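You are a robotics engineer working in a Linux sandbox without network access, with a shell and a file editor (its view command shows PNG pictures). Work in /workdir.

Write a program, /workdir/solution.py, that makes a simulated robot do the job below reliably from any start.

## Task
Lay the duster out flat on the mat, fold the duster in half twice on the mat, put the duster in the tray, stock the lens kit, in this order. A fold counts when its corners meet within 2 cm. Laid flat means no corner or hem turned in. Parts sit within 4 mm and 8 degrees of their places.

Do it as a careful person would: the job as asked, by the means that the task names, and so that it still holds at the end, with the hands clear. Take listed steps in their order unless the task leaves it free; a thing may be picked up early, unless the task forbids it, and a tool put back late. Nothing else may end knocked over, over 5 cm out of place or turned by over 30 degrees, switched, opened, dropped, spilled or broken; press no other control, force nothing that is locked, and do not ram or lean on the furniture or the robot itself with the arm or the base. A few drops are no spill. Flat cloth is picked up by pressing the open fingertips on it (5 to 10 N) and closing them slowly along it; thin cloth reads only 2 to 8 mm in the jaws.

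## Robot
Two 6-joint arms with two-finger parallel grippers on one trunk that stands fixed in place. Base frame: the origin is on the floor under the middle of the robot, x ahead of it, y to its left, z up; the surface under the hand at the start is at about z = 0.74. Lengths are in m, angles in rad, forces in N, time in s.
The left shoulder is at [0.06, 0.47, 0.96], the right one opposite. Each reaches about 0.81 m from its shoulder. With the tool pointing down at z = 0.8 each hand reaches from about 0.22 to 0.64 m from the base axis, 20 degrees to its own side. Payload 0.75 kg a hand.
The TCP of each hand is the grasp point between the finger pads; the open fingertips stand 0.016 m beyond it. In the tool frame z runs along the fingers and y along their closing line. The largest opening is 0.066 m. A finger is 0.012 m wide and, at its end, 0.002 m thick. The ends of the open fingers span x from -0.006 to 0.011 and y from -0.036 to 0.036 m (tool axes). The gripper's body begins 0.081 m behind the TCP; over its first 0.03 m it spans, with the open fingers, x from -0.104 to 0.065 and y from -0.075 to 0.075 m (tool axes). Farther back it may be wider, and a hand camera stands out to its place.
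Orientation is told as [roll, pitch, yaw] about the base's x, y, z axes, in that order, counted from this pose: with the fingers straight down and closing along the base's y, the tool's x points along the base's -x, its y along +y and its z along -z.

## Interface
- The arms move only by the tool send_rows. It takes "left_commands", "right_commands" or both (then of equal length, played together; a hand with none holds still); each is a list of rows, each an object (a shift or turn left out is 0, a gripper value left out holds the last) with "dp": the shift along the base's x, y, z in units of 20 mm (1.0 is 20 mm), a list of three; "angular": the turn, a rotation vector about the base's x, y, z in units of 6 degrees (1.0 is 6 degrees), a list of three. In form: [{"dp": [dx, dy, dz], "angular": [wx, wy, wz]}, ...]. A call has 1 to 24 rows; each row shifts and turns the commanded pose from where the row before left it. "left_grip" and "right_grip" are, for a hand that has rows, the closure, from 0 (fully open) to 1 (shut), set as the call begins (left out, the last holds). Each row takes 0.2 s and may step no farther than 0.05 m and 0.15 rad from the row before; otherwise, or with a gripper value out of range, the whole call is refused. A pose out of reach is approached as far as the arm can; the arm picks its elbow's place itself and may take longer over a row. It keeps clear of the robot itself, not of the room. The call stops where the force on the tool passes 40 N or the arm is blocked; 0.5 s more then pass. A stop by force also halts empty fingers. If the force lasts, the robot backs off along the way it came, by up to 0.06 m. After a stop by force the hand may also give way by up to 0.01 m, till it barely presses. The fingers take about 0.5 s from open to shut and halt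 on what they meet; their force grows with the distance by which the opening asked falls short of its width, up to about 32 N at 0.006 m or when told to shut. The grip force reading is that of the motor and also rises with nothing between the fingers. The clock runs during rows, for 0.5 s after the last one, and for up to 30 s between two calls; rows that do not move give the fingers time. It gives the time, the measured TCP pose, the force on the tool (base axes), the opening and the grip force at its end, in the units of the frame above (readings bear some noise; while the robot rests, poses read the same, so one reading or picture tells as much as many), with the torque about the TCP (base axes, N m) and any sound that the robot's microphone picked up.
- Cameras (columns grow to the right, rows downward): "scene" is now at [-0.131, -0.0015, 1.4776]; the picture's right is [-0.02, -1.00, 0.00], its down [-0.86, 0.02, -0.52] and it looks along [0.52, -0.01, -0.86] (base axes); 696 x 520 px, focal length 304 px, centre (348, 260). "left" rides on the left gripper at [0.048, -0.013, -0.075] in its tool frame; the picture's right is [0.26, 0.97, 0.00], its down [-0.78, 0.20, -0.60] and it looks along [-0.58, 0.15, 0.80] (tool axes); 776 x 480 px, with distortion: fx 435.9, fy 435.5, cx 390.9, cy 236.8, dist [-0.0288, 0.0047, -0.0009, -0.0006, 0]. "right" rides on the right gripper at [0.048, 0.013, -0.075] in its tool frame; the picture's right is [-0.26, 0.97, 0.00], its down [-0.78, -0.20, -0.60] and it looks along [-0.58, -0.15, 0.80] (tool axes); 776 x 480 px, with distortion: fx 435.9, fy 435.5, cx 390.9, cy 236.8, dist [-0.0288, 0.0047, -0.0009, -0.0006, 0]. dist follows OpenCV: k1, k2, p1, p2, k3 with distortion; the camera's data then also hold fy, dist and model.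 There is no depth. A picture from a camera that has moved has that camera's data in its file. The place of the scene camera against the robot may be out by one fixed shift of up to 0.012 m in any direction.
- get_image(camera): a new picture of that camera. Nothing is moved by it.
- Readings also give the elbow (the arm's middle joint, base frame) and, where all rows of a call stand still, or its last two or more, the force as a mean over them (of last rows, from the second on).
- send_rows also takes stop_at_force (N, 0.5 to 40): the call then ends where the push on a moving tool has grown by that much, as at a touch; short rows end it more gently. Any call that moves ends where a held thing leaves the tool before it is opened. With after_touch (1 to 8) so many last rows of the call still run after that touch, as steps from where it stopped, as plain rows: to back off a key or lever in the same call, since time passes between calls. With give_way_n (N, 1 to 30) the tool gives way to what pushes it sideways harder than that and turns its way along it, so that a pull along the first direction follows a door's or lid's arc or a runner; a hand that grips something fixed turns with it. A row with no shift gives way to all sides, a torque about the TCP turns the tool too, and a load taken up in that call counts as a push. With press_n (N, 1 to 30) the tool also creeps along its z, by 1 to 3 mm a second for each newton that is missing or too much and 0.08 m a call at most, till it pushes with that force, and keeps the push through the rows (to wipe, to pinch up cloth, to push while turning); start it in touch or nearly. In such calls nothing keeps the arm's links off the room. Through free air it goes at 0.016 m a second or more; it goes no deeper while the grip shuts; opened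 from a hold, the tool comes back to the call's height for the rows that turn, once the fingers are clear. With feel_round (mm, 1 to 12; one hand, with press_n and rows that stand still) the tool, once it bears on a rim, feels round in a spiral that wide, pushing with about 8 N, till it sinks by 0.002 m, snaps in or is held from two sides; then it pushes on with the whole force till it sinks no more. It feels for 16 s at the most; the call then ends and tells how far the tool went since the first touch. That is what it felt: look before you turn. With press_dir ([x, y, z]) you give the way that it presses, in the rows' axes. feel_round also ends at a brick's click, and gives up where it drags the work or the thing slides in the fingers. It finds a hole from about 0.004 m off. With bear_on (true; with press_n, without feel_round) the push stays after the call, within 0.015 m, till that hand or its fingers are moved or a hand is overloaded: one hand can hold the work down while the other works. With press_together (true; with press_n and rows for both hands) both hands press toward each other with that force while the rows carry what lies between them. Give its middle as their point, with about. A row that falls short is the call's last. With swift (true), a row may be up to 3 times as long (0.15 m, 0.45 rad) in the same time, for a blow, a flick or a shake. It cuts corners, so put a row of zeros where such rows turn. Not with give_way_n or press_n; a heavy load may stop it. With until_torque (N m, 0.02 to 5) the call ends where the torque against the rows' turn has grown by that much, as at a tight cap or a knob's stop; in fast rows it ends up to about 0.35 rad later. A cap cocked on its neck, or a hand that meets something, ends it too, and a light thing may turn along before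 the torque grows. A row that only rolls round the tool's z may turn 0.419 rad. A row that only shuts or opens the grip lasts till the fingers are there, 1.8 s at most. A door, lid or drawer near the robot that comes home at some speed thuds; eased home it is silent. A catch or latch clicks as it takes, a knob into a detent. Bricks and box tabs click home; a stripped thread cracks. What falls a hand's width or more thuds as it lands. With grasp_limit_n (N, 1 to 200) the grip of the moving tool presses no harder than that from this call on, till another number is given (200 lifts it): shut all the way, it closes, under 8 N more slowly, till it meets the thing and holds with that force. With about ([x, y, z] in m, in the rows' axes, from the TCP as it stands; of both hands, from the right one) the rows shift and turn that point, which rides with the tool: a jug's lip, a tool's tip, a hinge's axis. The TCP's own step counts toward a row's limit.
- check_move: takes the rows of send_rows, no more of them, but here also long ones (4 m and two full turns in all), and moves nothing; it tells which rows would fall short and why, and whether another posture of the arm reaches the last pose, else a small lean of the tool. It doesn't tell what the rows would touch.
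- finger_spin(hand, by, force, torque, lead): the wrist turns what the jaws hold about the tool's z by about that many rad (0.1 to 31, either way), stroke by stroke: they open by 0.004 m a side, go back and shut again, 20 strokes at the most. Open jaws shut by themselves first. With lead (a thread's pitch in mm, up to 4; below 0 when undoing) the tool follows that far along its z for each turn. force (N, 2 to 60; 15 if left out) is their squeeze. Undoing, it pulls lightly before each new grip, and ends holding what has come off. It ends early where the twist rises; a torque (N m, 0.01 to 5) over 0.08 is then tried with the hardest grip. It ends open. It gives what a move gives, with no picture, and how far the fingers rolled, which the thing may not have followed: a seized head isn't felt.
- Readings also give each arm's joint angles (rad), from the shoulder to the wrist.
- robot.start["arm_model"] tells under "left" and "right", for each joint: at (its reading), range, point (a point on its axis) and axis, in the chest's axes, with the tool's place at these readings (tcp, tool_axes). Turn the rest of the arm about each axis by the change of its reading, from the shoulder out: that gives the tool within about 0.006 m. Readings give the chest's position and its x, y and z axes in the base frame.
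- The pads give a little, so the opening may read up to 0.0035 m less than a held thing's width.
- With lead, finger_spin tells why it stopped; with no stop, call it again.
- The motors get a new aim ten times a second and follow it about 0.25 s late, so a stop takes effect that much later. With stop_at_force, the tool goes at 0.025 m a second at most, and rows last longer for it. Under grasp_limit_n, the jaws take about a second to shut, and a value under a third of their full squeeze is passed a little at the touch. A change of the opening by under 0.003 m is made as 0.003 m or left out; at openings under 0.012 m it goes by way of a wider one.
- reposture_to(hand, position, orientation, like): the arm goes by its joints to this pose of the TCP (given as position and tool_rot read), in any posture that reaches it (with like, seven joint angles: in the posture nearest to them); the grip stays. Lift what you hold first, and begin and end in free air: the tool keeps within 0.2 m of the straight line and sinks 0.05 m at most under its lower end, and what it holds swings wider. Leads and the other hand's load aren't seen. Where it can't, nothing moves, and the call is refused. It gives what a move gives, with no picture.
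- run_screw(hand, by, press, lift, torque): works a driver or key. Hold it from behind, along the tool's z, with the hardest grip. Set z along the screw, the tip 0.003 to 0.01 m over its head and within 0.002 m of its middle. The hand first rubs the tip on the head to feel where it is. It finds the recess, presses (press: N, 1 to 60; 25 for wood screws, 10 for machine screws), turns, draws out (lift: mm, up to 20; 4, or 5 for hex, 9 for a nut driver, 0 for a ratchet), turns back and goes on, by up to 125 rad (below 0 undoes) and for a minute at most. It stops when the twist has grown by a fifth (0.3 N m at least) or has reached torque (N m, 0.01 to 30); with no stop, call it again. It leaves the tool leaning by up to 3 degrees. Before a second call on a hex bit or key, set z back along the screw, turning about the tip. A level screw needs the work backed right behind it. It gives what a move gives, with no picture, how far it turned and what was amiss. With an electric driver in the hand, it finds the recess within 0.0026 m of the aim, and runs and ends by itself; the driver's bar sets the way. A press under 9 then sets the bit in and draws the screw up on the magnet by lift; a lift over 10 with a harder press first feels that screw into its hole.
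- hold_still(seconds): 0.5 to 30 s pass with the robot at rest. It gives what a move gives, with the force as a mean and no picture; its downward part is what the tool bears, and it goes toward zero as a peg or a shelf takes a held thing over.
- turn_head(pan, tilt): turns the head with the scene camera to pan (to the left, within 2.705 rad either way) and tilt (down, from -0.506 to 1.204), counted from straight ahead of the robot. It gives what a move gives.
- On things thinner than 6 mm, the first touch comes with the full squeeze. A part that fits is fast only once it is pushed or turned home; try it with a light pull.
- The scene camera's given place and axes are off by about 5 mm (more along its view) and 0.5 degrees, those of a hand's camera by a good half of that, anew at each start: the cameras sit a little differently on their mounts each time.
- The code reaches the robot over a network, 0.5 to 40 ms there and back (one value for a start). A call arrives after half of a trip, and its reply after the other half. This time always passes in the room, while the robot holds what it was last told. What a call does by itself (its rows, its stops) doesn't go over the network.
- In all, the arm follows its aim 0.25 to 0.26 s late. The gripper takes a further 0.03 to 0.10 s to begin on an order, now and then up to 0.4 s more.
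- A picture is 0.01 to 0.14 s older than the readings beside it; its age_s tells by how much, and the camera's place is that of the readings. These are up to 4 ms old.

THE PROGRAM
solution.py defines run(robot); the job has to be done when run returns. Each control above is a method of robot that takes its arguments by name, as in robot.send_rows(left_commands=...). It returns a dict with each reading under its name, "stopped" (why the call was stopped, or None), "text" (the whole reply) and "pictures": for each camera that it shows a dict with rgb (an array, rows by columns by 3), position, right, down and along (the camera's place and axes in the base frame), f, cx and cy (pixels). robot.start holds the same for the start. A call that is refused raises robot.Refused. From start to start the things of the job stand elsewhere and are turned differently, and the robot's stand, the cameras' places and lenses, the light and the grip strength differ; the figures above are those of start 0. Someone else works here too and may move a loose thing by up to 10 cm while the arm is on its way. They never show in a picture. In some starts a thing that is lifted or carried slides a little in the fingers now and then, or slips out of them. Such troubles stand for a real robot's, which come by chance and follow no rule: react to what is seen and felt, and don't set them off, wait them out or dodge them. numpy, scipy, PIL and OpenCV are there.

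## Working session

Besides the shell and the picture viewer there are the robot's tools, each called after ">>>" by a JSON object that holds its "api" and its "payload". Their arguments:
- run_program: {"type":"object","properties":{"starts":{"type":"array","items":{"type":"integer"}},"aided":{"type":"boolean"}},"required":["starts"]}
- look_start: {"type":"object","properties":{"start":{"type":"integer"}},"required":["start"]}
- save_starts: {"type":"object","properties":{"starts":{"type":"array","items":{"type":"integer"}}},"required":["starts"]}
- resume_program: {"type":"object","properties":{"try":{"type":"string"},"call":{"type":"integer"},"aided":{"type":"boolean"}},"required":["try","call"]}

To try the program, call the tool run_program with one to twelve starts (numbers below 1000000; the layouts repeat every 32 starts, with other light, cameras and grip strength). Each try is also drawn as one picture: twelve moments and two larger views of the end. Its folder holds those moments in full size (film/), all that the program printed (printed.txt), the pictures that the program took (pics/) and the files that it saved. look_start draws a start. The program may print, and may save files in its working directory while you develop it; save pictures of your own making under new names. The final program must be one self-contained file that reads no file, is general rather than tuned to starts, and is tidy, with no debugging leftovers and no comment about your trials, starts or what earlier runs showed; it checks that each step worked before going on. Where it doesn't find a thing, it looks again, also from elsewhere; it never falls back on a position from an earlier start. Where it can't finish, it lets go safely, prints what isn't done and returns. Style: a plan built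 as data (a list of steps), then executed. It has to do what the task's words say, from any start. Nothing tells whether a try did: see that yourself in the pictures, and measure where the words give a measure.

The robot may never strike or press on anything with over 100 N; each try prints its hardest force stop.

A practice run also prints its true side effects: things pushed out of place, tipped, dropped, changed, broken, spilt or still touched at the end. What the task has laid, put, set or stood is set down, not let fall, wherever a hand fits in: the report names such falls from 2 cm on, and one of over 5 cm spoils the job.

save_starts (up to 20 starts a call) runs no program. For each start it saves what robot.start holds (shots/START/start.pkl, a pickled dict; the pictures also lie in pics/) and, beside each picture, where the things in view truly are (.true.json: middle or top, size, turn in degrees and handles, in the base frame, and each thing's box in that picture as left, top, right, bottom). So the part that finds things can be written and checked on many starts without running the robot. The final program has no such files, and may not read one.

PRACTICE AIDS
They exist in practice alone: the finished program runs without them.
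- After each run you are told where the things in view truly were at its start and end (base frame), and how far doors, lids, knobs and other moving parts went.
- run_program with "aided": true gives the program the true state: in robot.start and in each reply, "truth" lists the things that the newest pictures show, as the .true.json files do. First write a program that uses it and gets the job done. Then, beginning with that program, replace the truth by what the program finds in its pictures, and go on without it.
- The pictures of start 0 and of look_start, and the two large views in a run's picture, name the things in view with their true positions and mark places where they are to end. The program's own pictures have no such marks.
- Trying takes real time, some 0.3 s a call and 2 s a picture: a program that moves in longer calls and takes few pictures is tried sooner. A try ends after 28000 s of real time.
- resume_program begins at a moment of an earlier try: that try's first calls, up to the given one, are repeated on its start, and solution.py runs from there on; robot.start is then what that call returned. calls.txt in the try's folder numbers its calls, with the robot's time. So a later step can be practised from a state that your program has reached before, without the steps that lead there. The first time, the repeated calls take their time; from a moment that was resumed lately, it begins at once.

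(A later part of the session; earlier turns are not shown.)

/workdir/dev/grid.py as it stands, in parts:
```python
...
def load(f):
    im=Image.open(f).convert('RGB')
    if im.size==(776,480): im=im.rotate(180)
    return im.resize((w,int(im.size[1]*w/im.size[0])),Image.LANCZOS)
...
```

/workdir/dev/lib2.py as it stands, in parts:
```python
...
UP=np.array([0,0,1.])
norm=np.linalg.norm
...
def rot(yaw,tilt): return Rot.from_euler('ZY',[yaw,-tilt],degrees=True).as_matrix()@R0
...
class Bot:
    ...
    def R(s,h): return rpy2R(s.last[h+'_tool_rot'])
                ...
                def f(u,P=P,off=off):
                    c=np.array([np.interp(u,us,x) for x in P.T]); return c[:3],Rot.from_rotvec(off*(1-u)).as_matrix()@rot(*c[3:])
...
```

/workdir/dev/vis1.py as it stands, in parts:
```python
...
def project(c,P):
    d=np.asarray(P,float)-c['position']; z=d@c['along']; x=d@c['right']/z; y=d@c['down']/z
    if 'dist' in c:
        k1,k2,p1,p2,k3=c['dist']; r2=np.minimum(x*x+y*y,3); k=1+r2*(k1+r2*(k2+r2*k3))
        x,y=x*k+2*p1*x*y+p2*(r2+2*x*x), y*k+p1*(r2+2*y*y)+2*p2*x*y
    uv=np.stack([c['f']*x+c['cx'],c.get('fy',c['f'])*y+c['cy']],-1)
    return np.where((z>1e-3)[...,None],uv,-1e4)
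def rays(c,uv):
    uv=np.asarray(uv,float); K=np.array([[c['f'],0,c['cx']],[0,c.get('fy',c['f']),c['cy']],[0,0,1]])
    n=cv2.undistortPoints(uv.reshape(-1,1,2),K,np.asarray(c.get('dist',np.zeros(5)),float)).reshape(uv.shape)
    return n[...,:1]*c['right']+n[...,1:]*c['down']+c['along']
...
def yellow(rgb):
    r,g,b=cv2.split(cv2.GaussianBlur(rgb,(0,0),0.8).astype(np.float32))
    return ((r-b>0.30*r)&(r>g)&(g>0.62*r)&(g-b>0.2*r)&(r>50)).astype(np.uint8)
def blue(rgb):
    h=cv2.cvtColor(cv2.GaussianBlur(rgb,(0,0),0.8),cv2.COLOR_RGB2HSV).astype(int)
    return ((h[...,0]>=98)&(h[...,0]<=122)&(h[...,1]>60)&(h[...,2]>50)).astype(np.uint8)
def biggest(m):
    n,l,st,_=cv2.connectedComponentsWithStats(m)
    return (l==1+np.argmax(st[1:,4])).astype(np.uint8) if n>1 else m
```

```bash
cd /workdir; for s in 0 1 2 12; do echo == $s; grep -h "^touch\|^LEVEL" runs/012_start$s/log.txt | cut -c1-170; done; tail -5 runs/012_start0/log.txt | cut -c1-300
```

```text
== 0
touch left [0.313, 0.229] -90 0 -6 read roll -5.73 tipz 3.8 F [-7.6, 8.3, 28.0] tq 0.69 0.05 None
touch left [0.313, 0.229] -90 0 6 read roll 6.76 tipz 4.9 F [-4.7, 4.7, 29.6] tq -1.15 0.04 None
touch left [0.313, 0.229] -90 0 0 read roll -0.11 tipz 0.8 F [-6.6, 7.2, 29.4] tq -1.13 0.02 None
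LEVEL left -90 0 level at read roll -0.44 z0 0.6
touch left [0.313, 0.229] 0 0 -6 read roll -6.47 tipz 4.5 F [-0.1, -0.2, 4.5] tq 0.21 0.06 stopped in row 3 (left hand): the force on the tool passed its limit at 45 N (t
touch left [0.313, 0.229] 0 0 6 read roll 5.96 tipz 4.4 F [-11.6, 9.1, 32.7] tq -0.74 0.02 None
touch left [0.313, 0.229] 0 0 0 read roll -0.92 tipz 1.1 F [-1.4, 1.9, 13.5] tq 0.5 0.03 None
LEVEL left 0 0 level at read roll -0.16 z0 0.8
touch left [0.613, 0.229] -30 25 -6 read roll -6.05 tipz 7.9 F [-14.5, 5.7, 18.2] tq 0.52 -0.01 None
touch left [0.613, 0.229] -30 25 6 read roll 5.93 tipz 8.4 F [-6.0, 3.2, 8.3] tq -0.28 0.03 None
touch left [0.613, 0.229] -30 25 0 read roll -0.16 tipz 4.5 F [-14.5, 6.7, 17.2] tq -0.57 -0.01 None
LEVEL left -30 25 level at read roll -0.5 z0 4.6
== 1
touch left [0.313, 0.329] -90 0 -6 read roll -6.07 tipz 3.4 F [-1.5, -0.8, 5.9] tq 0.18 0.03 stopped in row 3 (left hand): the force on the tool passed its limit at 41 N 
touch left [0.313, 0.329] -90 0 6 read roll 6.7 tipz 2.9 F [0.0, -0.6, 6.0] tq -0.23 -0.03 stopped in row 3 (left hand): the force on the tool passed its limit at 47 N (t
touch left [0.313, 0.329] -90 0 0 read roll -0.17 tipz 0.1 F [-13.9, 8.2, 35.9] tq 0.93 0.05 None
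LEVEL left -90 0 level at read roll 0.72 z0 -0.6
touch left [0.313, 0.329] 0 0 -6 read roll -6.59 tipz 2.8 F [-9.5, 4.2, 35.8] tq 1.33 -0.03 None
touch left [0.313, 0.329] 0 0 6 read roll 6.42 tipz 3.3 F [0.5, 1.7, 6.4] tq -0.24 0.02 stopped in row 3 (left hand): the force on the tool passed its limit at 42 N (the 
touch left [0.313, 0.329] 0 0 0 read roll -0.29 tipz -1.1 F [-7.1, 3.1, 37.5] tq 1.37 0.0 None
LEVEL left 0 0 level at read roll -0.5 z0 -0.8
touch left [0.613, 0.329] -30 25 -6 read roll -6.39 tipz 8.2 F [-15.9, 2.6, 20.9] tq 0.41 0.02 None
touch left [0.613, 0.329] -30 25 6 read roll 6.27 tipz 6.7 F [-10.5, 3.4, 10.5] tq -0.33 0.0 None
touch left [0.613, 0.329] -30 25 0 read roll -0.26 tipz 5.6 F [-18.8, 3.6, 23.3] tq 0.57 -0.01 None
LEVEL left -30 25 level at read roll 1.19 z0 3.7
touch right [0.313, 0.059] 90 10 -6 read roll -6.38 tipz 4.9 F [-6.8, -14.5, 19.1] tq 0.7 -0.0 None
touch right [0.313, 0.059] 90 10 6 read roll 6.44 tipz 4.4 F [-6.0, -16.0, 20.1] tq -0.46 0.03 None
touch right [0.313, 0.059] 90 10 0 read roll -0.9 tipz 8.6 F [0.7, 1.3, 2.0] tq -0.0 0.0 None
LEVEL right 90 10 level at read roll 0.47 z0 0.9
touch right [0.313, 0.059] 60 30 -6 read roll -6.45 tipz 7.8 F [-9.3, -20.8, 24.7] tq 0.69 -0.01 None
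touch right [0.313, 0.059] 60 30 6 read roll 6.2 tipz 8.0 F [-0.5, -0.5, 2.8] tq -0.06 -0.02 None
touch right [0.313, 0.059] 60 30 0 read roll 0.1 tipz 4.2 F [-8.6, -14.8, 20.2] tq -0.66 0.01 None
LEVEL right 60 30 level at read roll -0.31 z0 4.1
touch right [0.313, 0.059] 10 20 -6 read roll -6.13 tipz 6.0 F [-6.9, -14.9, 17.3] tq 0.29 0.03 None
touch right [0.313, 0.059] 10 20 6 read roll 7.41 tipz 7.3 F [-2.2, -2.1, 4.6] tq -0.17 0.03 None
touch right [0.313, 0.059] 10 20 0 read roll 0.0 tipz 2.6 F [-6.3, -10.7, 14.5] tq -0.5 0.02 None
LEVEL right 10 20 level at read roll -0.52 z0 2.6
== 2
touch left [0.363, 0.229] -90 0 -6 read roll -6.13 tipz 2.7 F [-9.6, 7.9, 24.4] tq 0.55 0.03 None
touch left [0.363, 0.229] -90 0 6 read roll 6.36 tipz 2.8 F [-4.1, 3.8, 18.4] tq -0.7 0.01 None
touch left [0.363, 0.229] -90 0 0 read roll 0.8 tipz -0.8 F [-4.1, 2.8, 13.9] tq 0.35 -0.01 None
LEVEL left -90 0 level at read roll 0.02 z0 -1.0
touch left [0.363, 0.229] 0 0 -6 read roll -6.59 tipz 3.1 F [-8.7, 7.1, 32.7] tq 1.28 0.0 None
touch left [0.363, 0.229] 0 0 6 read roll 5.79 tipz 2.0 F [-9.4, 8.4, 24.0] tq -0.71 0.02 None
touch left [0.363, 0.229] 0 0 0 read roll -0.57 tipz -0.3 F [-2.7, -1.2, 14.9] tq 0.56 -0.04 None
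LEVEL left 0 0 level at read roll 0.55 z0 -1.1
touch left [0.663, 0.229] -30 25 -6 read roll -6.04 tipz 6.5 F [-7.3, 1.9, 6.6] tq 0.15 -0.07 None
touch left [0.663, 0.229] -30 25 6 read roll 6.39 tipz 7.7 F [-0.4, 1.1, 1.2] tq -0.03 -0.03 None
touch left [0.663, 0.229] -30 25 0 read roll 0.0 tipz 3.5 F [-10.0, 3.2, 11.4] tq 0.34 -0.06 None
LEVEL left -30 25 level at read roll -0.87 z0 3.4
touch right [0.363, -0.041] 90 10 -6 read roll -6.6 tipz 3.8 F [-5.4, -8.2, 22.3] tq 0.94 0.05 None
touch right [0.363, -0.041] 90 10 6 read roll 6.03 tipz 2.8 F [-9.7, -14.3, 21.3] tq -0.59 -0.0 None
touch right [0.363, -0.041] 90 10 0 read roll -1.18 tipz 5.4 F [0.6, 0.7, 0.3] tq 0.04 0.02 None
LEVEL right 90 10 level at read roll 0.49 z0 -0.4
touch right [0.363, -0.041] 60 28 -6 read roll -6.63 tipz 7.5 F [-12.6, -18.6, 28.2] tq 0.94 0.01 None
touch right [0.363, -0.041] 60 28 6 read roll 6.32 tipz 6.2 F [-9.7, -12.3, 20.9] tq -0.54 -0.04 None
touch right [0.363, -0.041] 60 28 0 read roll -0.35 tipz 4.0 F [-2.5, -5.2, 8.4] tq 0.24 -0.01 None
LEVEL right 60 28 level at read roll 0.93 z0 3.0
touch right [0.363, -0.041] 10 20 -6 read roll -6.29 tipz 4.3 F [-7.3, -9.9, 16.0] tq 0.24 0.05 None
touch right [0.363, -0.041] 10 20 6 read roll 6.85 tipz 4.3 F [0.2, 0.0, 3.2] tq -0.08 0.0 None
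touch right [0.363, -0.041] 10 20 0 read roll -0.48 tipz 1.2 F [-7.5, -11.0, 17.3] tq 0.34 0.01 None
LEVEL right 10 20 level at read roll 0.3 z0 0.4
== 12
touch left [0.313, 0.279] -90 0 -6 read roll -5.61 tipz 2.9 F [-8.7, 5.8, 24.8] tq 0.62 -0.0 None
touch left [0.313, 0.279] -90 0 6 read roll 6.53 tipz 3.6 F [-6.3, 5.2, 30.0] tq -1.11 0.01 None
touch left [0.313, 0.279] -90 0 0 read roll 0.11 tipz 0.0 F [-5.9, 7.4, 32.4] tq -1.25 -0.01 None
LEVEL left -90 0 level at read roll -0.15 z0 -0.4
touch left [0.313, 0.279] 0 0 -6 read roll -6.59 tipz 3.9 F [-1.4, -0.9, 6.6] tq 0.17 0.0 stopped in row 3 (left hand): the force on the tool passed its limit at 44 N (th
touch left [0.313, 0.279] 0 0 6 read roll 6.07 tipz 2.5 F [-10.9, 8.9, 33.6] tq -0.88 -0.04 None
touch left [0.313, 0.279] 0 0 0 read roll -1.2 tipz 1.1 F [-2.3, 2.3, 23.5] tq 0.89 0.02 None
LEVEL left 0 0 level at read roll 0.93 z0 -0.6
touch left [0.613, 0.279] -30 25 -6 read roll -6.26 tipz 6.4 F [-16.0, 5.6, 19.0] tq 0.57 -0.02 None
touch left [0.613, 0.279] -30 25 6 read roll 6.28 tipz 5.3 F [-0.6, 0.6, 1.6] tq -0.0 0.01 None
touch left [0.613, 0.279] -30 25 0 read roll -0.1 tipz 2.8 F [-12.1, 4.5, 12.1] tq 0.43 0.01 None
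LEVEL left -30 25 level at read roll 0.87 z0 2.1
touch right [0.313, 0.009] 90 10 -6 read roll -5.71 tipz 5.8 F [-7.2, -17.3, 26.6] tq 1.11 -0.03 None
touch right [0.313, 0.009] 90 10 6 read roll 6.31 tipz 6.4 F [-8.8, -13.6, 21.5] tq -0.5 -0.01 None
touch right [0.313, 0.009] 90 10 0 read roll -0.67 tipz 6.3 F [0.1, 0.5, 0.2] tq -0.0 -0.07 None
LEVEL right 90 10 level at read roll -0.18 z0 2.5
touch right [0.313, 0.009] 60 30 -6 read roll -6.6 tipz 8.4 F [-9.7, -20.4, 27.5] tq 0.88 0.01 None
touch right [0.313, 0.009] 60 30 6 read roll 6.4 tipz 9.1 F [-6.6, -9.2, 14.3] tq -0.48 -0.0 None
touch right [0.313, 0.009] 60 30 0 read roll -0.1 tipz 4.9 F [-9.4, -16.6, 23.5] tq -0.81 -0.01 None
LEVEL right 60 30 level at read roll -0.71 z0 4.9
touch right [0.313, 0.009] 10 20 -6 read roll -6.67 tipz 7.6 F [-9.4, -17.8, 22.9] tq 0.45 0.06 None
touch right [0.313, 0.009] 10 20 6 read roll 7.18 tipz 9.3 F [-1.7, -2.3, 6.9] tq -0.36 0.02 None
touch right [0.313, 0.009] 10 20 0 read roll -0.64 tipz 4.5 F [-9.0, -16.3, 23.5] tq -0.91 0.01 None
LEVEL right 10 20 level at read roll -1.14 z0 4.3
  File "solution.py", line 96, in move
    s.show('move',T); log(s.last['text']); raise RuntimeError('short')
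                                           ^^^^^^^^^^^^^^^^^^^^^^^^^^^
RuntimeError: short
```

```bash
cd /workdir; cat > /tmp/v.py <<'E'
import pickle,sys,numpy as np,cv2
exec(open('dev/vis1.py').read())
D=pickle.load(open(sys.argv[1]+'/D.pkl','rb')); tags=sys.argv[2].split(','); cols=int(sys.argv[3]); w=int(sys.argv[4])
ims=[]
for d in D:
    if d['tag'] not in tags: continue
    im=d['c']['rgb'].copy()
    for t in d['truth'] or []:
        if t['name']=='mat':
            c=np.array(t['top']); P=[c+[a*0.19,b*0.2,0] for a,b in((1,1),(1,-1),(-1,-1),(-1,1),(1,1))]
            Q=np.concatenate([np.linspace(P[i],P[i+1],40) for i in range(4)])
            for u in project(d['c'],Q): 
                if abs(u).max()<2000: cv2.circle(im,tuple(int(x) for x in u),1,(255,0,0),-1)
        elif 'foot_top_z' in t and t['name']!='tray':
            for z in t['foot_top_z']:
                u=project(d['c'],np.r_[t['centre'][:2],z]); cv2.circle(im,tuple(int(x) for x in u),3,(255,0,255),-1)
    ims.append(cv2.resize(im[::-1,::-1],(w,w*480//776),interpolation=cv2.INTER_AREA))
while len(ims)%cols: ims.append(ims[0]*0)
cv2.imwrite('pics/a.png',np.vstack([np.hstack(ims[i:i+cols]) for i in range(0,len(ims),cols)])[...,::-1])
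E
python3 /tmp/v.py runs/012_start1 mat,kit 3 640
```

```text
(no output)
```

View /workdir/pics/a.png

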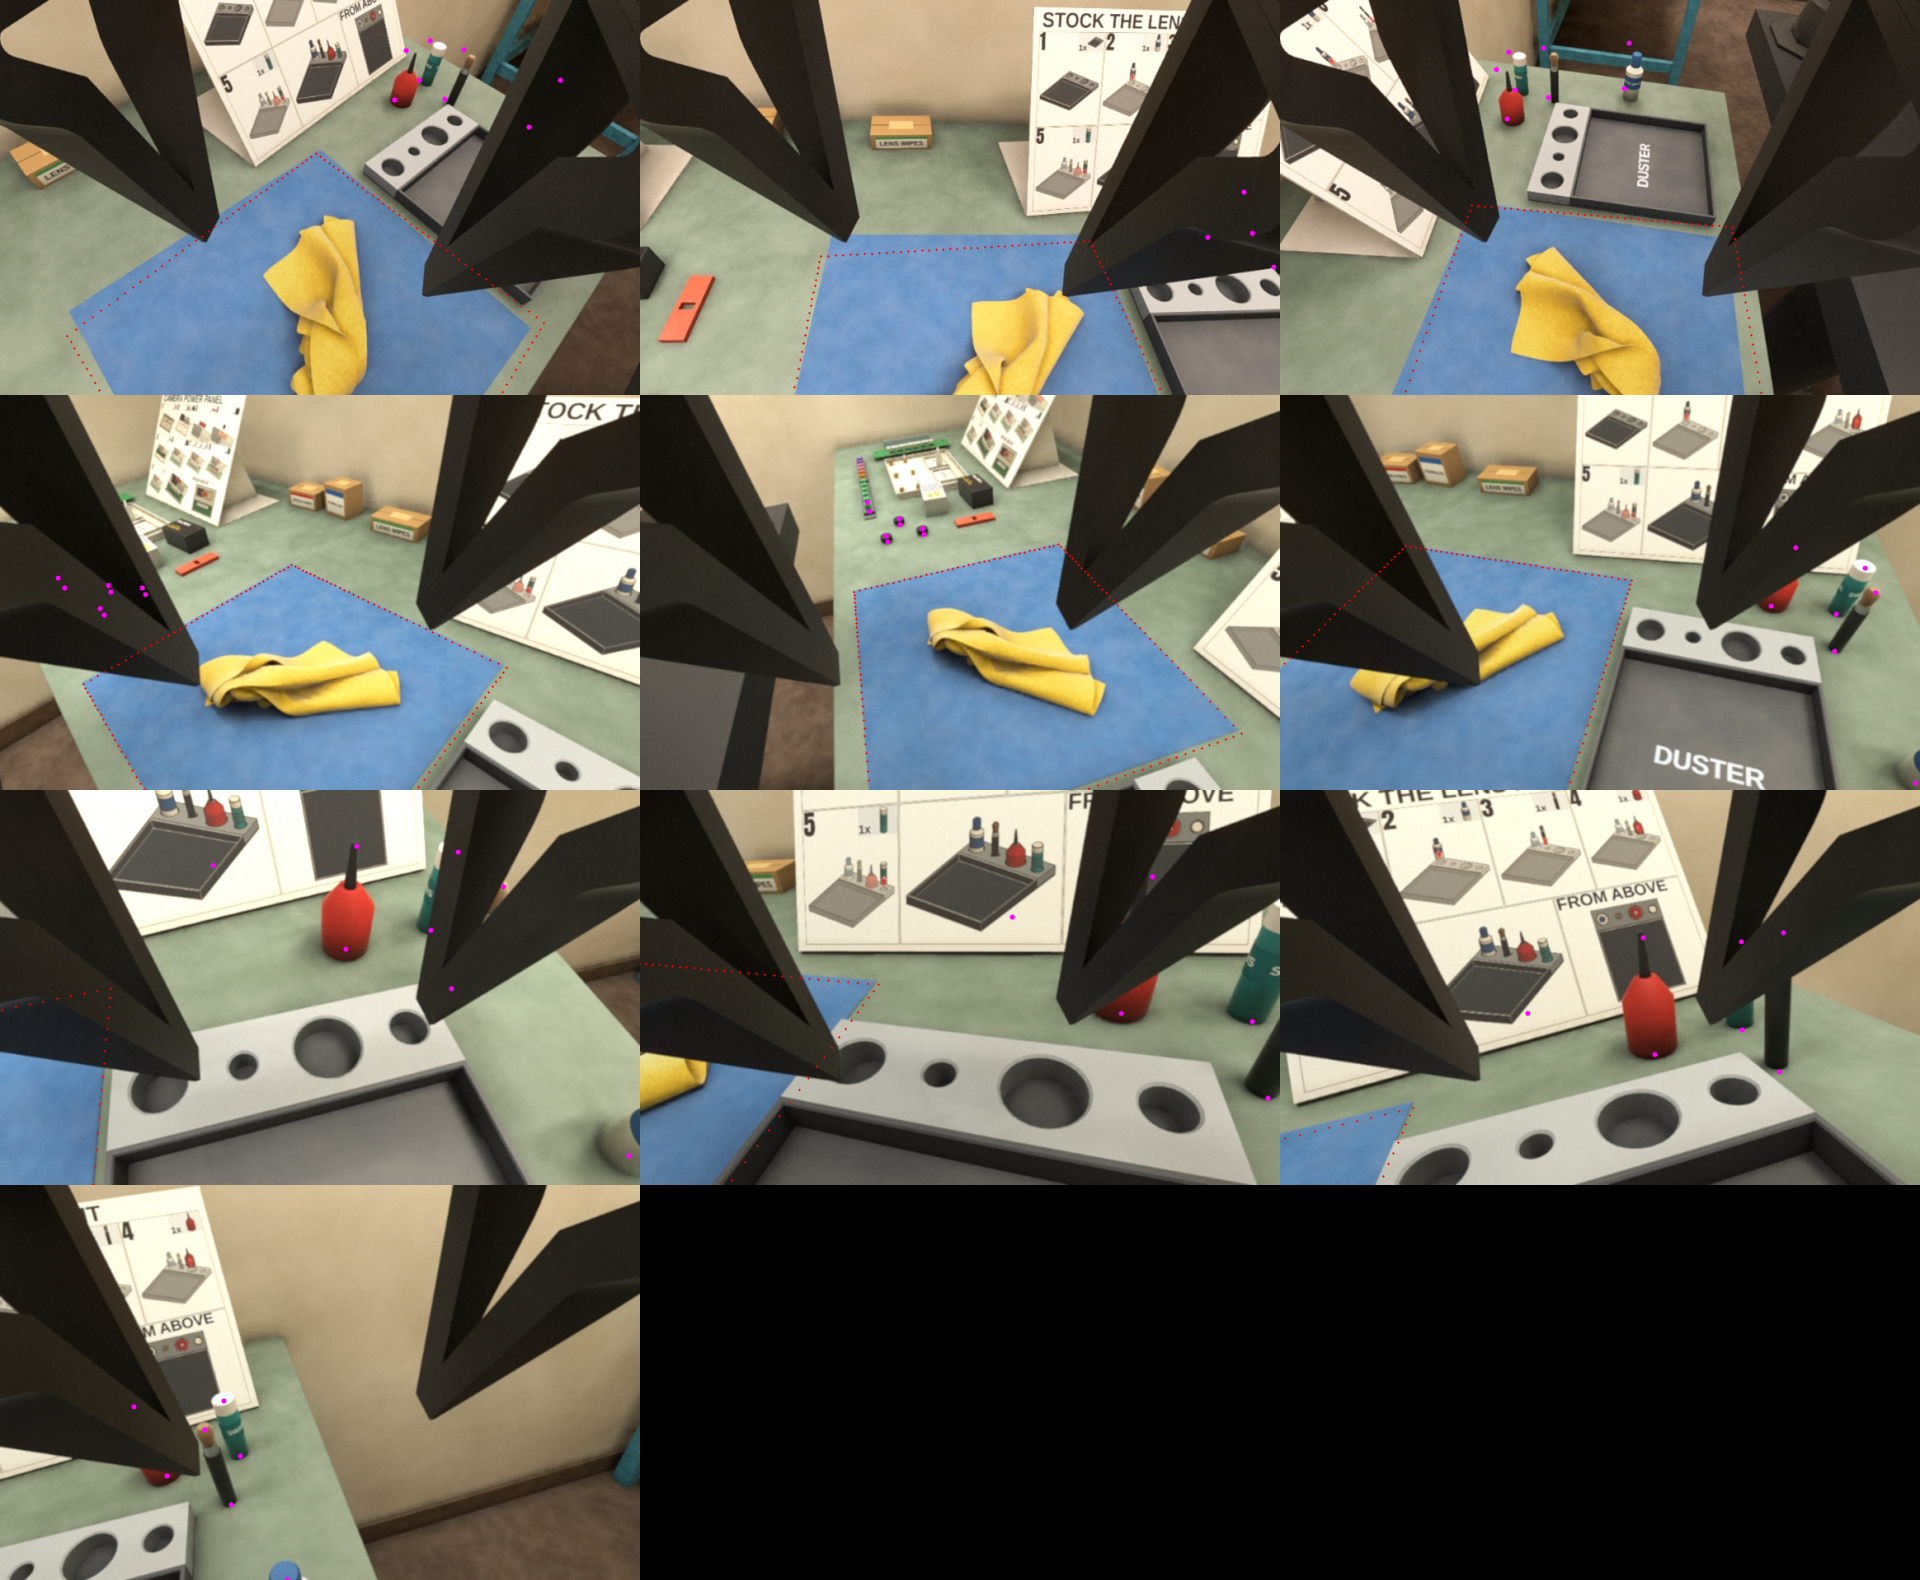

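```bash
cd /workdir; cat > /tmp/pnp.py <<'E'
import pickle,sys,numpy as np,cv2
from scipy.spatial.transform import Rotation as Rot
from scipy.optimize import least_squares
exec(open('dev/vis1.py').read())
R0=np.diag([-1.,1,-1])
for s,mc in ((1,(0.463,0.189)),(2,(0.513,0.089)),(12,(0.463,0.139))):
  D=pickle.load(open(f'runs/012_start{s}/D.pkl','rb'))
  for d in D:
    if d['tag'] not in('mat','hi'): continue
    c=d['c']; rgb=c['rgb']; B=biggest(blue(rgb)); f=cv2.GaussianBlur(rgb,(0,0),1).astype(int)
    G=((f[...,1]>f[...,2]+8)&(f[...,1]>f[...,0])&(f[...,1]>70)).astype(np.uint8)
    E=(B-cv2.erode(B,np.ones((3,3))))&cv2.dilate(G,np.ones((9,9)))
    uv=np.argwhere(E)[:,::-1]+0.5
    if len(uv)<100: continue
    r=rays(c,uv); h=d['h']; tcp=np.array(d['last'][h+'_position']); R=Rot.from_euler('xyz',d['last'][h+'_tool_rot']).as_matrix()@R0
    def res(x):
        Q=Rot.from_rotvec(R@x[:3]).as_matrix(); o=tcp+Q@(c['position']-tcp)+x[3:]; rr=r@Q.T
        t=(0.741-o[2])/rr[:,2]; P=o+rr*t[:,None]; e=np.max(np.abs(P[:,:2]-mc)-[0.19,0.2],1)
        return np.r_[e/t*436/np.sqrt(len(uv))*6,x[:3]/0.08,x[3:]/0.006]
    o=least_squares(res,np.zeros(6),loss='soft_l1',f_scale=0.5)
    print(s,h,d['tag'],len(uv),'q',np.round(d['last'][h+'_joint angles'],1)[[0,1,3,4,5,6]],'rot(tool)',np.degrees(o.x[:3]).round(1),'shift',(o.x[3:]*1000).round(0),'rms',round(np.sqrt((o.fun[:-6]**2).sum())/6,2))
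E
python3 /tmp/pnp.py
```

```text
1 left hi 1362 q [ 0.5 -0.   2.2  0.   1.  -1.1] rot(tool) [-4.5 35.4 -5.3] shift [ -14. -187.  111.] rms 14.55
1 left hi 855 q [ 0.5 -0.1  2.2 -0.   1.   0.5] rot(tool) [ 0.9  1.4 -4.2] shift [-9.  3.  4.] rms 0.53
1 left hi 616 q [ 0.2  0.5  1.4  0.2  0.8 -0.4] rot(tool) [ 1.3  2.7 -5.6] shift [ 0. -0.  0.] rms 1.23
1 left mat 1339 q [ 0.6  0.3  1.1  0.   1.8 -0.5] rot(tool) [ 5.3 -0.8 -1.7] shift [15. 29. 10.] rms 43.03
1 left mat 694 q [ 0.6  0.   1.4 -0.   1.5  0.3] rot(tool) [-15.3  29.8 -14. ] shift [ 132. -320.  136.] rms 25.12
1 left mat 1046 q [ 0.5  0.4  0.8  0.   1.9 -1.2] rot(tool) [ 5.1  3.1 -1.5] shift [ 22. -29.  24.] rms 57.58
1 right hi 918 q [ 1.1  0.8  1.   0.1  1.2 -0.5] rot(tool) [-29.5  52.8 -16.7] shift [ 87. 283.  -2.] rms 21.51
1 right hi 1458 q [ 1.1  0.6  1.5 -0.1  0.6  0.1] rot(tool) [-4.2 16.7  2.6] shift [ 38.  39. 119.] rms 37.73
1 right hi 1058 q [ 1.2  0.8  1.  -0.3  1.2  1.2] rot(tool) [ 2.3 55.4 21.1] shift [282.  97. 195.] rms 23.27
1 right mat 1467 q [ 1.   0.4  1.2  0.   1.3 -0.1] rot(tool) [-5.4  5.8  2. ] shift [49.  3. 46.] rms 44.75
1 right mat 1550 q [ 0.9  0.4  1.1  0.2  1.5 -0.7] rot(tool) [-2.7  0.3  0.9] shift [19. -5. 15.] rms 47.42
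1 right mat 900 q [ 1.   0.3  1.2 -0.1  1.5  0.5] rot(tool) [-0.2 61.5  6. ] shift [408. 245. 191.] rms 30.15
2 left hi 983 q [ 0.7  0.2  1.9  0.   1.1 -0.9] rot(tool) [ 3.9 27.1  1.7] shift [  25. -128.  117.] rms 2.56
2 left hi 1167 q [0.7 0.2 1.9 0.  1.  0.7] rot(tool) [-17.4  49.2 -27.1] shift [274. -68.   1.] rms 20.4
2 left hi 641 q [ 0.4  0.8  1.   0.1  1.  -0.2] rot(tool) [ 0.8  0.5 -0.6] shift [ 0. -0.  0.] rms 0.39
2 left mat 1386 q [ 0.7  0.7  0.6  0.   1.9 -0.4] rot(tool) [ 7.  -3.1  2.9] shift [33. 37. -7.] rms 33.28
2 left mat 1032 q [ 0.7  0.4  1.1 -0.1  1.5  0.4] rot(tool) [ 1.9 23.7 -8.6] shift [165. -51.  15.] rms 28.09
2 left mat 801 q [ 0.5  0.8  0.4  0.4  1.8 -1.1] rot(tool) [17.2 17.8  0.2] shift [  98. -150.   30.] rms 27.21
2 right hi 717 q [ 0.9  0.6  1.4  0.1  1.1 -0.7] rot(tool) [-7.8 36.6 -7.9] shift [ 17. 228.   1.] rms 3.47
2 right hi 685 q [ 0.9  0.4  1.8  0.1  0.5 -0.2] rot(tool) [-0.3  0.7 -3.2] shift [ 1.  2. -4.] rms 31.5
2 right hi 1021 q [ 1.1  0.5  1.5 -0.4  0.9  1.1] rot(tool) [29.3 50.3 18.2] shift [284. 119.  -6.] rms 11.14
2 right mat 1426 q [ 0.7  0.2  1.4  0.1  1.2 -0.3] rot(tool) [-3.8  3.7 -1. ] shift [37. -2. 20.] rms 26.34
2 right mat 1478 q [ 0.6  0.3  1.3  0.2  1.5 -1. ] rot(tool) [ 0.2  1.  -2. ] shift [ 1. -3. -5.] rms 31.35
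2 right mat 898 q [ 0.8  0.1  1.4 -0.   1.4  0.3] rot(tool) [-25.8  16.4  -7.2] shift [239. -58. -51.] rms 20.56
12 left hi 1463 q [ 0.6  0.   2.2  0.   1.  -1. ] rot(tool) [17.  65.1 14.2] shift [  92. -346.   55.] rms 59.98
12 left hi 950 q [0.6 0.  2.2 0.  0.9 0.6] rot(tool) [  3.5 -13.4   1.7] shift [-14.  26. -82.] rms 30.57
12 left hi 598 q [ 0.3  0.6  1.4  0.2  0.8 -0.3] rot(tool) [-0.3 -1.9 -3. ] shift [1. 0. 1.] rms 0.36
12 left mat 1324 q [ 0.7  0.4  1.1  0.   1.7 -0.4] rot(tool) [-28.1 -18.8  -0.5] shift [-279.  -13. -125.] rms 19.87
12 left mat 928 q [ 0.7  0.1  1.4 -0.   1.4  0.4] rot(tool) [-22.3  29.8 -16. ] shift [ 190. -227.  -58.] rms 35.59
12 left mat 884 q [ 0.6  0.6  0.7  0.   1.9 -1.1] rot(tool) [-1.7  2.7 -2.7] shift [-160.  145.  287.] rms 12.0
12 right hi 1211 q [ 1.   0.6  1.3  0.1  1.1 -0.6] rot(tool) [22.1 48.   2.8] shift [-111.  201.  270.] rms 38.61
12 right hi 1144 q [ 1.1  0.4  1.7 -0.   0.5  0.1] rot(tool) [ -6.2  77.8 -19.8] shift [305. 366. 231.] rms 41.32
12 right hi 1043 q [ 1.2  0.6  1.4 -0.4  1.   1.2] rot(tool) [-3.4 -1.4 -0.6] shift [ -0. -33.  -1.] rms 81.78
12 right mat 1282 q [ 0.9  0.2  1.4  0.1  1.2 -0.1] rot(tool) [26.4 -4.5  8. ] shift [-306.  112.  -33.] rms 17.67
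12 right mat 1794 q [ 0.8  0.3  1.3  0.2  1.4 -0.8] rot(tool) [4.1 9.9 2.1] shift [-94.  47.  95.] rms 47.01
12 right mat 830 q [ 1.   0.2  1.4 -0.1  1.4  0.5] rot(tool) [  6.3 -13.5   0.6] shift [-59.   0. -91.] rms 47.9
```

```bash
cd /workdir; sed -i 's/&cv2.dilate(G,np.ones((9,9)))/\&cv2.dilate(cv2.erode(G,np.ones((5,5))),np.ones((13,13)))\&(1-cv2.dilate(yellow(rgb),np.ones((21,21))))/' /tmp/pnp.py; python3 /tmp/pnp.py
```

```text
1 left hi 1132 q [ 0.5 -0.   2.2  0.   1.  -1.1] rot(tool) [ 1.9 -2.3 -5.1] shift [-5. 12.  4.] rms 0.5
1 left hi 848 q [ 0.5 -0.1  2.2 -0.   1.   0.5] rot(tool) [ 0.9  1.3 -4.1] shift [-10.   3.   4.] rms 0.49
1 left hi 616 q [ 0.2  0.5  1.4  0.2  0.8 -0.4] rot(tool) [ 1.3  2.7 -5.6] shift [ 0. -0.  0.] rms 1.23
1 left mat 1074 q [ 0.6  0.3  1.1  0.   1.8 -0.5] rot(tool) [ 2.3 -0.1 -2.9] shift [-5.  9. 10.] rms 0.46
1 left mat 539 q [ 0.6  0.   1.4 -0.   1.5  0.3] rot(tool) [ 1.5  2.5 -3.6] shift [1. 6. 2.] rms 0.49
1 left mat 732 q [ 0.5  0.4  0.8  0.   1.9 -1.2] rot(tool) [ 1.6 -1.8 -2.8] shift [-2. 12. 11.] rms 0.43
1 right hi 747 q [ 1.1  0.8  1.   0.1  1.2 -0.5] rot(tool) [-0.1  0.6  0. ] shift [0. 1. 2.] rms 0.61
1 right hi 991 q [ 1.1  0.6  1.5 -0.1  0.6  0.1] rot(tool) [-0.3 -0.2 -0.1] shift [-2. -5. -2.] rms 0.8
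1 right hi 724 q [ 1.2  0.8  1.  -0.3  1.2  1.2] rot(tool) [-0.1  0.6 -0.1] shift [ 1. -0.  2.] rms 0.62
1 right mat 1069 q [ 1.   0.4  1.2  0.   1.3 -0.1] rot(tool) [-0.  -0.4  0.2] shift [-2. -6. -2.] rms 0.54
1 right mat 1143 q [ 0.9  0.4  1.1  0.2  1.5 -0.7] rot(tool) [-0.  -0.4  0.1] shift [-0. -7. -0.] rms 0.48
1 right mat 641 q [ 1.   0.3  1.2 -0.1  1.5  0.5] rot(tool) [-0.5  0.1 -0.2] shift [-0. -5.  1.] rms 0.5
2 left hi 944 q [ 0.7  0.2  1.9  0.   1.1 -0.9] rot(tool) [ 1.3 -1.2 -0.5] shift [-2.  0.  3.] rms 0.56
2 left hi 891 q [0.7 0.2 1.9 0.  1.  0.7] rot(tool) [ 1.5  1.4 -0.1] shift [-0.  1.  1.] rms 0.51
2 left hi 579 q [ 0.4  0.8  1.   0.1  1.  -0.2] rot(tool) [ 0.8  0.5 -0.6] shift [ 0. -0.  0.] rms 0.39
2 left mat 1088 q [ 0.7  0.7  0.6  0.   1.9 -0.4] rot(tool) [ 1.9 -1.2  0.8] shift [ 1.  3. -2.] rms 0.48
2 left mat 759 q [ 0.7  0.4  1.1 -0.1  1.5  0.4] rot(tool) [2.1 0.5 0.8] shift [-1.  2.  1.] rms 0.46
2 left mat 688 q [ 0.5  0.8  0.4  0.4  1.8 -1.1] rot(tool) [ 0.5 -1.9  0.9] shift [-2.  2.  3.] rms 0.44
2 right hi 663 q [ 0.9  0.6  1.4  0.1  1.1 -0.7] rot(tool) [ 0.1  1.9 -2.6] shift [0. 0. 1.] rms 0.51
2 right hi 585 q [ 0.9  0.4  1.8  0.1  0.5 -0.2] rot(tool) [-0.4  0.4 -3.4] shift [ 1.  1. -6.] rms 0.76
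2 right hi 671 q [ 1.1  0.5  1.5 -0.4  0.9  1.1] rot(tool) [ 0.2  0.3 -2.9] shift [1. 1. 1.] rms 0.59
2 right mat 1067 q [ 0.7  0.2  1.4  0.1  1.2 -0.3] rot(tool) [ 0.7  0.7 -2.4] shift [ 3. -2. -7.] rms 0.55
2 right mat 1129 q [ 0.6  0.3  1.3  0.2  1.5 -1. ] rot(tool) [ 0.1  1.1 -2.2] shift [ 1. -3. -6.] rms 0.47
2 right mat 689 q [ 0.8  0.1  1.4 -0.   1.4  0.3] rot(tool) [ 0.5  0.3 -2.8] shift [ 4. -4. -4.] rms 0.46
12 left hi 849 q [ 0.6  0.   2.2  0.   1.  -1. ] rot(tool) [-0.5 -1.8 -3.1] shift [-2. -5.  1.] rms 0.55
12 left hi 915 q [0.6 0.  2.2 0.  0.9 0.6] rot(tool) [ 1.4 -0.6 -2.9] shift [ 1. -5. -1.] rms 0.5
12 left hi 598 q [ 0.3  0.6  1.4  0.2  0.8 -0.3] rot(tool) [-0.3 -1.9 -3. ] shift [1. 0. 1.] rms 0.36
12 left mat 871 q [ 0.7  0.4  1.1  0.   1.7 -0.4] rot(tool) [ 0.8 -1.9 -2.1] shift [ 0. -2.  1.] rms 0.48
12 left mat 712 q [ 0.7  0.1  1.4 -0.   1.4  0.4] rot(tool) [ 1.5 -0.8 -2.4] shift [-0. -4.  2.] rms 0.44
12 left mat 493 q [ 0.6  0.6  0.7  0.   1.9 -1.1] rot(tool) [-0.7 -2.2 -1.9] shift [-1.  0. -1.] rms 0.43
12 right hi 772 q [ 1.   0.6  1.3  0.1  1.1 -0.6] rot(tool) [ 0.6 -0.6  2.3] shift [3. 1. 2.] rms 0.59
12 right hi 588 q [ 1.1  0.4  1.7 -0.   0.5  0.1] rot(tool) [-0.1 -0.8  2. ] shift [3. 3. 2.] rms 0.87
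12 right hi 570 q [ 1.2  0.6  1.4 -0.4  1.   1.2] rot(tool) [-0.7 -0.6  2.2] shift [1. 1. 3.] rms 0.67
12 right mat 781 q [ 0.9  0.2  1.4  0.1  1.2 -0.1] rot(tool) [ 0.6 -0.9  2.4] shift [2. 4. 2.] rms 0.54
12 right mat 1101 q [ 0.8  0.3  1.3  0.2  1.4 -0.8] rot(tool) [ 0.8 -0.4  2.4] shift [3. 6. 1.] rms 0.49
12 right mat 551 q [ 1.   0.2  1.4 -0.1  1.4  0.5] rot(tool) [-0.  -1.2  2.2] shift [0. 2. 1.] rms 0.44
```

```bash
cd /workdir; cat > /tmp/cal.py <<'E'
import pickle,sys,numpy as np,cv2
from scipy.spatial.transform import Rotation as Rot
from scipy.optimize import least_squares
exec(open('dev/vis1.py').read())
np.set_printoptions(suppress=True,linewidth=200)
R0=np.diag([-1.,1,-1]); UP=np.array([0,0,1.]); norm=np.linalg.norm
SH={'left':np.array([0.06,0.47,0.96]),'right':np.array([0.06,-0.47,0.96])}
def jac(h,p,R):
    z=R[:,2]; W=p-0.2*z; w=W-SH[h]; r=np.hypot(w[0],w[1]); d=norm(w); a,b=0.3059,0.3
    s=np.arctan2(r,w[2])-np.arccos((a*a+d*d-b*b)/(2*a*d)); o=np.array([w[0]/r,w[1]/r,0]); l=np.cross(UP,o)
    E=SH[h]+a*(o*np.sin(s)+UP*np.cos(s)); f=(W-E)/b; ax=np.cross(f,z); ax/=norm(ax)
    A=np.array([UP,l,l,f,ax,z]); P=np.array([SH[h],SH[h],E,W,W,W])
    g=np.array([0,((E+W+p)/3-SH[h])@o,((W+p)/2-E)@o,0,0,0])
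    return np.c_[A,np.cross(A,p-P)].T,g
def edges(rgb):
    B=biggest(blue(rgb)); f=cv2.GaussianBlur(rgb,(0,0),1).astype(int)
    G=((f[...,1]>f[...,2]+8)&(f[...,1]>f[...,0])&(f[...,1]>70)).astype(np.uint8)
    E=(B-cv2.erode(B,np.ones((3,3))))&cv2.dilate(cv2.erode(G,np.ones((5,5))),np.ones((13,13)))&(1-cv2.dilate(yellow(rgb),np.ones((21,21))))
    return np.argwhere(E)[:,::-1]+0.5
def prep(d):
    c=d['c']; uv=edges(c['rgb'])[::4]; h=d['h']; p=np.array(d['last'][h+'_position']); R=Rot.from_euler('xyz',d['last'][h+'_tool_rot']).as_matrix()@R0
    if len(uv)<25: return
    J,g=jac(h,p,R); return dict(tag=d['tag'],p=p,R=R,J=J,g=g,o=c['position'],r=rays(c,uv))
def err(v,x,mc):
    t=v['J']@(x[:6]+v['g']*x[[0,12,13,0,0,0]]); Q=Rot.from_rotvec(t[:3]).as_matrix()
    o=v['p']+t[3:]+Q@(v['o']+v['R']@x[6:9]-v['p']); rr=v['r']@(Q@Rot.from_rotvec(v['R']@x[9:12]).as_matrix()).T
    s=(0.741-o[2])/rr[:,2]; P=o+rr*s[:,None]; return np.max(np.abs(P[:,:2]-mc)-[0.19,0.2],1),s
for sag in (1e-6,0.05):
 sig=np.r_[np.radians([0.7,0.7,0.7,2,2,3]),[0.003]*3,np.radians([0.3]*3),sag,sag]
 print('sag',sag)
 for s,mc in ((1,(0.463,0.189)),(2,(0.513,0.089)),(12,(0.463,0.139))):
  D=pickle.load(open(f'runs/012_start{s}/D.pkl','rb'))
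  for h in SH:
    V=[v for v in (prep(d) for d in D if d['h']==h) if v]
    for use in (('mat',),('mat','hi','touch','kit')):
        def res(x):
            return np.concatenate([(lambda e,t:e/t*436/np.sqrt(len(e))*3)(*err(v,x,mc)) for v in V if v['tag'] in use]+[x/sig])
        x=least_squares(res,np.zeros(14),loss='soft_l1',f_scale=0.5).x
        print(s,h,len(use),np.degrees(x[:6]).round(1),(x[6:9]*1000).round(),np.degrees(x[9:12]).round(1),np.degrees(x[12:]).round(1),' '.join(f"{v['tag'][0]}{np.percentile(np.abs(err(v,x,mc)[0]),80)*1000:.1f}" for v in V))
E
python3 /tmp/cal.py
```

```text
sag 1e-06
1 left 1 [ 0.6  0.2  0.1 -2.   1.1 -2.8] [  5.  -0. -13.] [-0.2  0.1 -0. ] [-0.  0.] h3.6 t3.8 h1.2 t2.9 h2.3 t3.0 m1.2 m1.1 m0.8
1 left 4 [ 0.9  0.3 -0.7 -2.1  1.9 -3. ] [  5.  -2. -11.] [-0.4  0.2  0.1] [-0.  0.] h2.7 t3.2 h2.1 t0.8 h0.5 t0.9 m2.7 m2.3 m1.4
1 right 1 [-0.6 -0.1  0.2  0.3 -0.1 -0.5] [ 4.  1. -1.] [-0.1 -0.2 -0. ] [0. 0.] h2.6 t3.4 h7.5 t4.0 h1.9 t4.6 m1.1 m0.8 m0.9 k0.5 k2.9
1 right 4 [-0.  -0.3  0.5 -0.  -0.3  0.1] [ 5. -0.  0.] [-0.1 -0.2  0. ] [0. 0.] h1.4 t0.9 h3.0 t0.9 h1.2 t0.2 m1.8 m2.5 m1.0 k0.3 k0.8
2 left 1 [ 0.4  0.1 -0.4 -1.7  0.2  0.6] [-1.  2.  1.] [ 0.2  0.  -0. ] [ 0. -0.] h4.5 t3.7 h4.7 t1.2 h5.2 t2.6 m1.4 m1.2 m1.0
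2 left 4 [ 0.6 -0.1 -0.  -1.9  0.2  1.3] [-0. -0.  0.] [ 0.  -0.1  0. ] [-0.  0.] h1.5 t0.6 h1.6 t0.3 h2.4 t0.4 m4.4 m2.7 m1.5
2 right 1 [-0.5  0.3  0.6 -0.8 -0.5 -2.9] [-1.  2.  1.] [-0.2  0.  -0. ] [ 0. -0.] h5.6 t2.1 h10.5 t25.9 h3.4 t2.5 m1.1 m0.8 m0.9 k2.8 k5.8
2 right 4 [-0.1 -0.7  1.  -1.  -0.5 -2.6] [-0.  1.  8.] [-0.3  0.2  0. ] [-0.  0.] h2.0 t0.3 h4.3 t4.4 h0.9 t0.5 m3.1 m1.7 m1.2 k0.2 k1.2
12 left 1 [-0.1 -0.1 -0.1 -1.  -0.7 -2.5] [-0. -1.  0.] [-0.  -0.2 -0. ] [-0. -0.] h3.0 t2.1 h2.9 t1.0 h0.5 t2.8 m0.7 m0.6 m0.7
12 left 4 [ 0.5 -0.2  0.1 -1.4 -0.9 -1.7] [ 2. -5.  1.] [-0.4 -0.4 -0. ] [-0. -0.] h1.4 t0.1 h0.7 t0.3 h0.3 t0.2 m1.1 m1.3 m0.9
12 right 1 [-0.2 -0.1  0.1 -0.  -0.8  2.1] [-4. -0.  0.] [ 0.  -0.1  0. ] [-0. -0.] h3.1 t6.1 h3.7 t4.0 h1.8 t5.2 m1.1 m0.8 m0.8 k1.1 k2.1
12 right 4 [ 0.5  0.3 -0.2 -0.4 -0.7  2.9] [-3. -5. -1.] [-0.2 -0.2 -0. ] [ 0. -0.] h1.0 t1.3 h1.8 t1.9 h1.1 t0.2 m1.9 m1.8 m2.1 k0.2 k0.8
sag 0.05
1 left 1 [ 0.6  0.  -0.1 -1.7  0.4 -2.9] [  4.  -1. -13.] [-0.   0.1 -0. ] [-1.5  4.5] h4.5 t5.6 h2.2 t1.5 h4.3 t3.3 m1.1 m1.0 m0.7
1 left 4 [ 0.9  0.8 -0.9 -2.1  1.9 -3. ] [  6.  -2. -12.] [-0.4  0.1  0.1] [-0.8  0.2] h2.4 t3.0 h1.9 t1.0 h0.5 t1.1 m2.4 m2.5 m1.1
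1 right 1 [-0.6 -0.3  0.1  0.3 -0.4 -0.6] [ 3.  1. -0.] [-0.2 -0.1 -0. ] [-0.6  2.3] h6.3 t12.5 h11.0 t17.1 h4.2 t7.0 m1.0 m0.8 m0.8 k0.4 k3.9
1 right 4 [-0.  -0.2 -0.1  0.  -0.3  0. ] [ 5.  0. -1.] [-0.1 -0.3  0. ] [0.1 1.6] h1.1 t0.9 h2.6 t0.7 h1.0 t0.1 m2.1 m2.3 m0.9 k0.3 k0.9
2 left 1 [ 0.4  0.1 -0.2 -1.8  0.3  0.6] [-1.  2.  1.] [ 0.1  0.  -0. ] [ 0.  -0.8] h4.5 t3.4 h4.0 t0.9 h5.2 t2.2 m1.4 m1.2 m1.0
2 left 4 [ 0.4  0.4 -0.7 -1.7 -0.2  1. ] [ 0.  1. -1.] [ 0.1 -0.2  0. ] [-1.7  4.3] h2.2 t0.2 h1.9 t0.5 h0.5 t0.3 m2.6 m4.0 m0.7
2 right 1 [-0.5  0.   0.5 -0.8 -0.3 -2.9] [-1.  2.  1.] [-0.1 -0.  -0. ] [ 1.4 -0.8] h9.6 t2.8 h14.3 t42.6 h7.5 t1.5 m1.1 m0.8 m0.9 k3.9 k7.7
2 right 4 [-0.  -0.1  0.9 -1.  -0.6 -2.4] [-1.  1.  7.] [-0.3  0.1  0.1] [-1.2  0.2] h1.4 t0.4 h4.2 t4.0 h0.9 t0.3 m2.7 m2.0 m1.3 k0.2 k0.9
12 left 1 [-0.1 -0.1 -0.1 -1.  -0.7 -2.5] [-0. -1.  0.] [-0.  -0.2 -0. ] [-0.1 -0.2] h3.4 t2.1 h2.4 t1.0 h0.7 t2.7 m0.7 m0.6 m0.7
12 left 4 [ 0.5 -0.   0.  -1.4 -0.7 -1.6] [ 2. -5.  1.] [-0.4 -0.4 -0. ] [-0.1 -0.5] h1.2 t0.2 h0.8 t0.2 h0.3 t0.2 m1.2 m1.1 m0.8
12 right 1 [-0.2 -0.   0.1 -0.1 -0.8  2.1] [-4. -0.  0.] [ 0.  -0.1  0. ] [-0.1 -0.1] h3.1 t5.9 h3.6 t3.1 h1.8 t5.2 m1.1 m0.8 m0.8 k1.1 k2.1
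12 right 4 [ 0.3 -0.2 -0.2 -0.4 -0.7  2.6] [-2. -4. -1.] [-0.2 -0.3 -0. ] [1.1 0.3] h0.9 t0.8 h1.5 t1.8 h1.6 t0.2 m1.3 m0.9 m2.5 k0.2 k0.7
```

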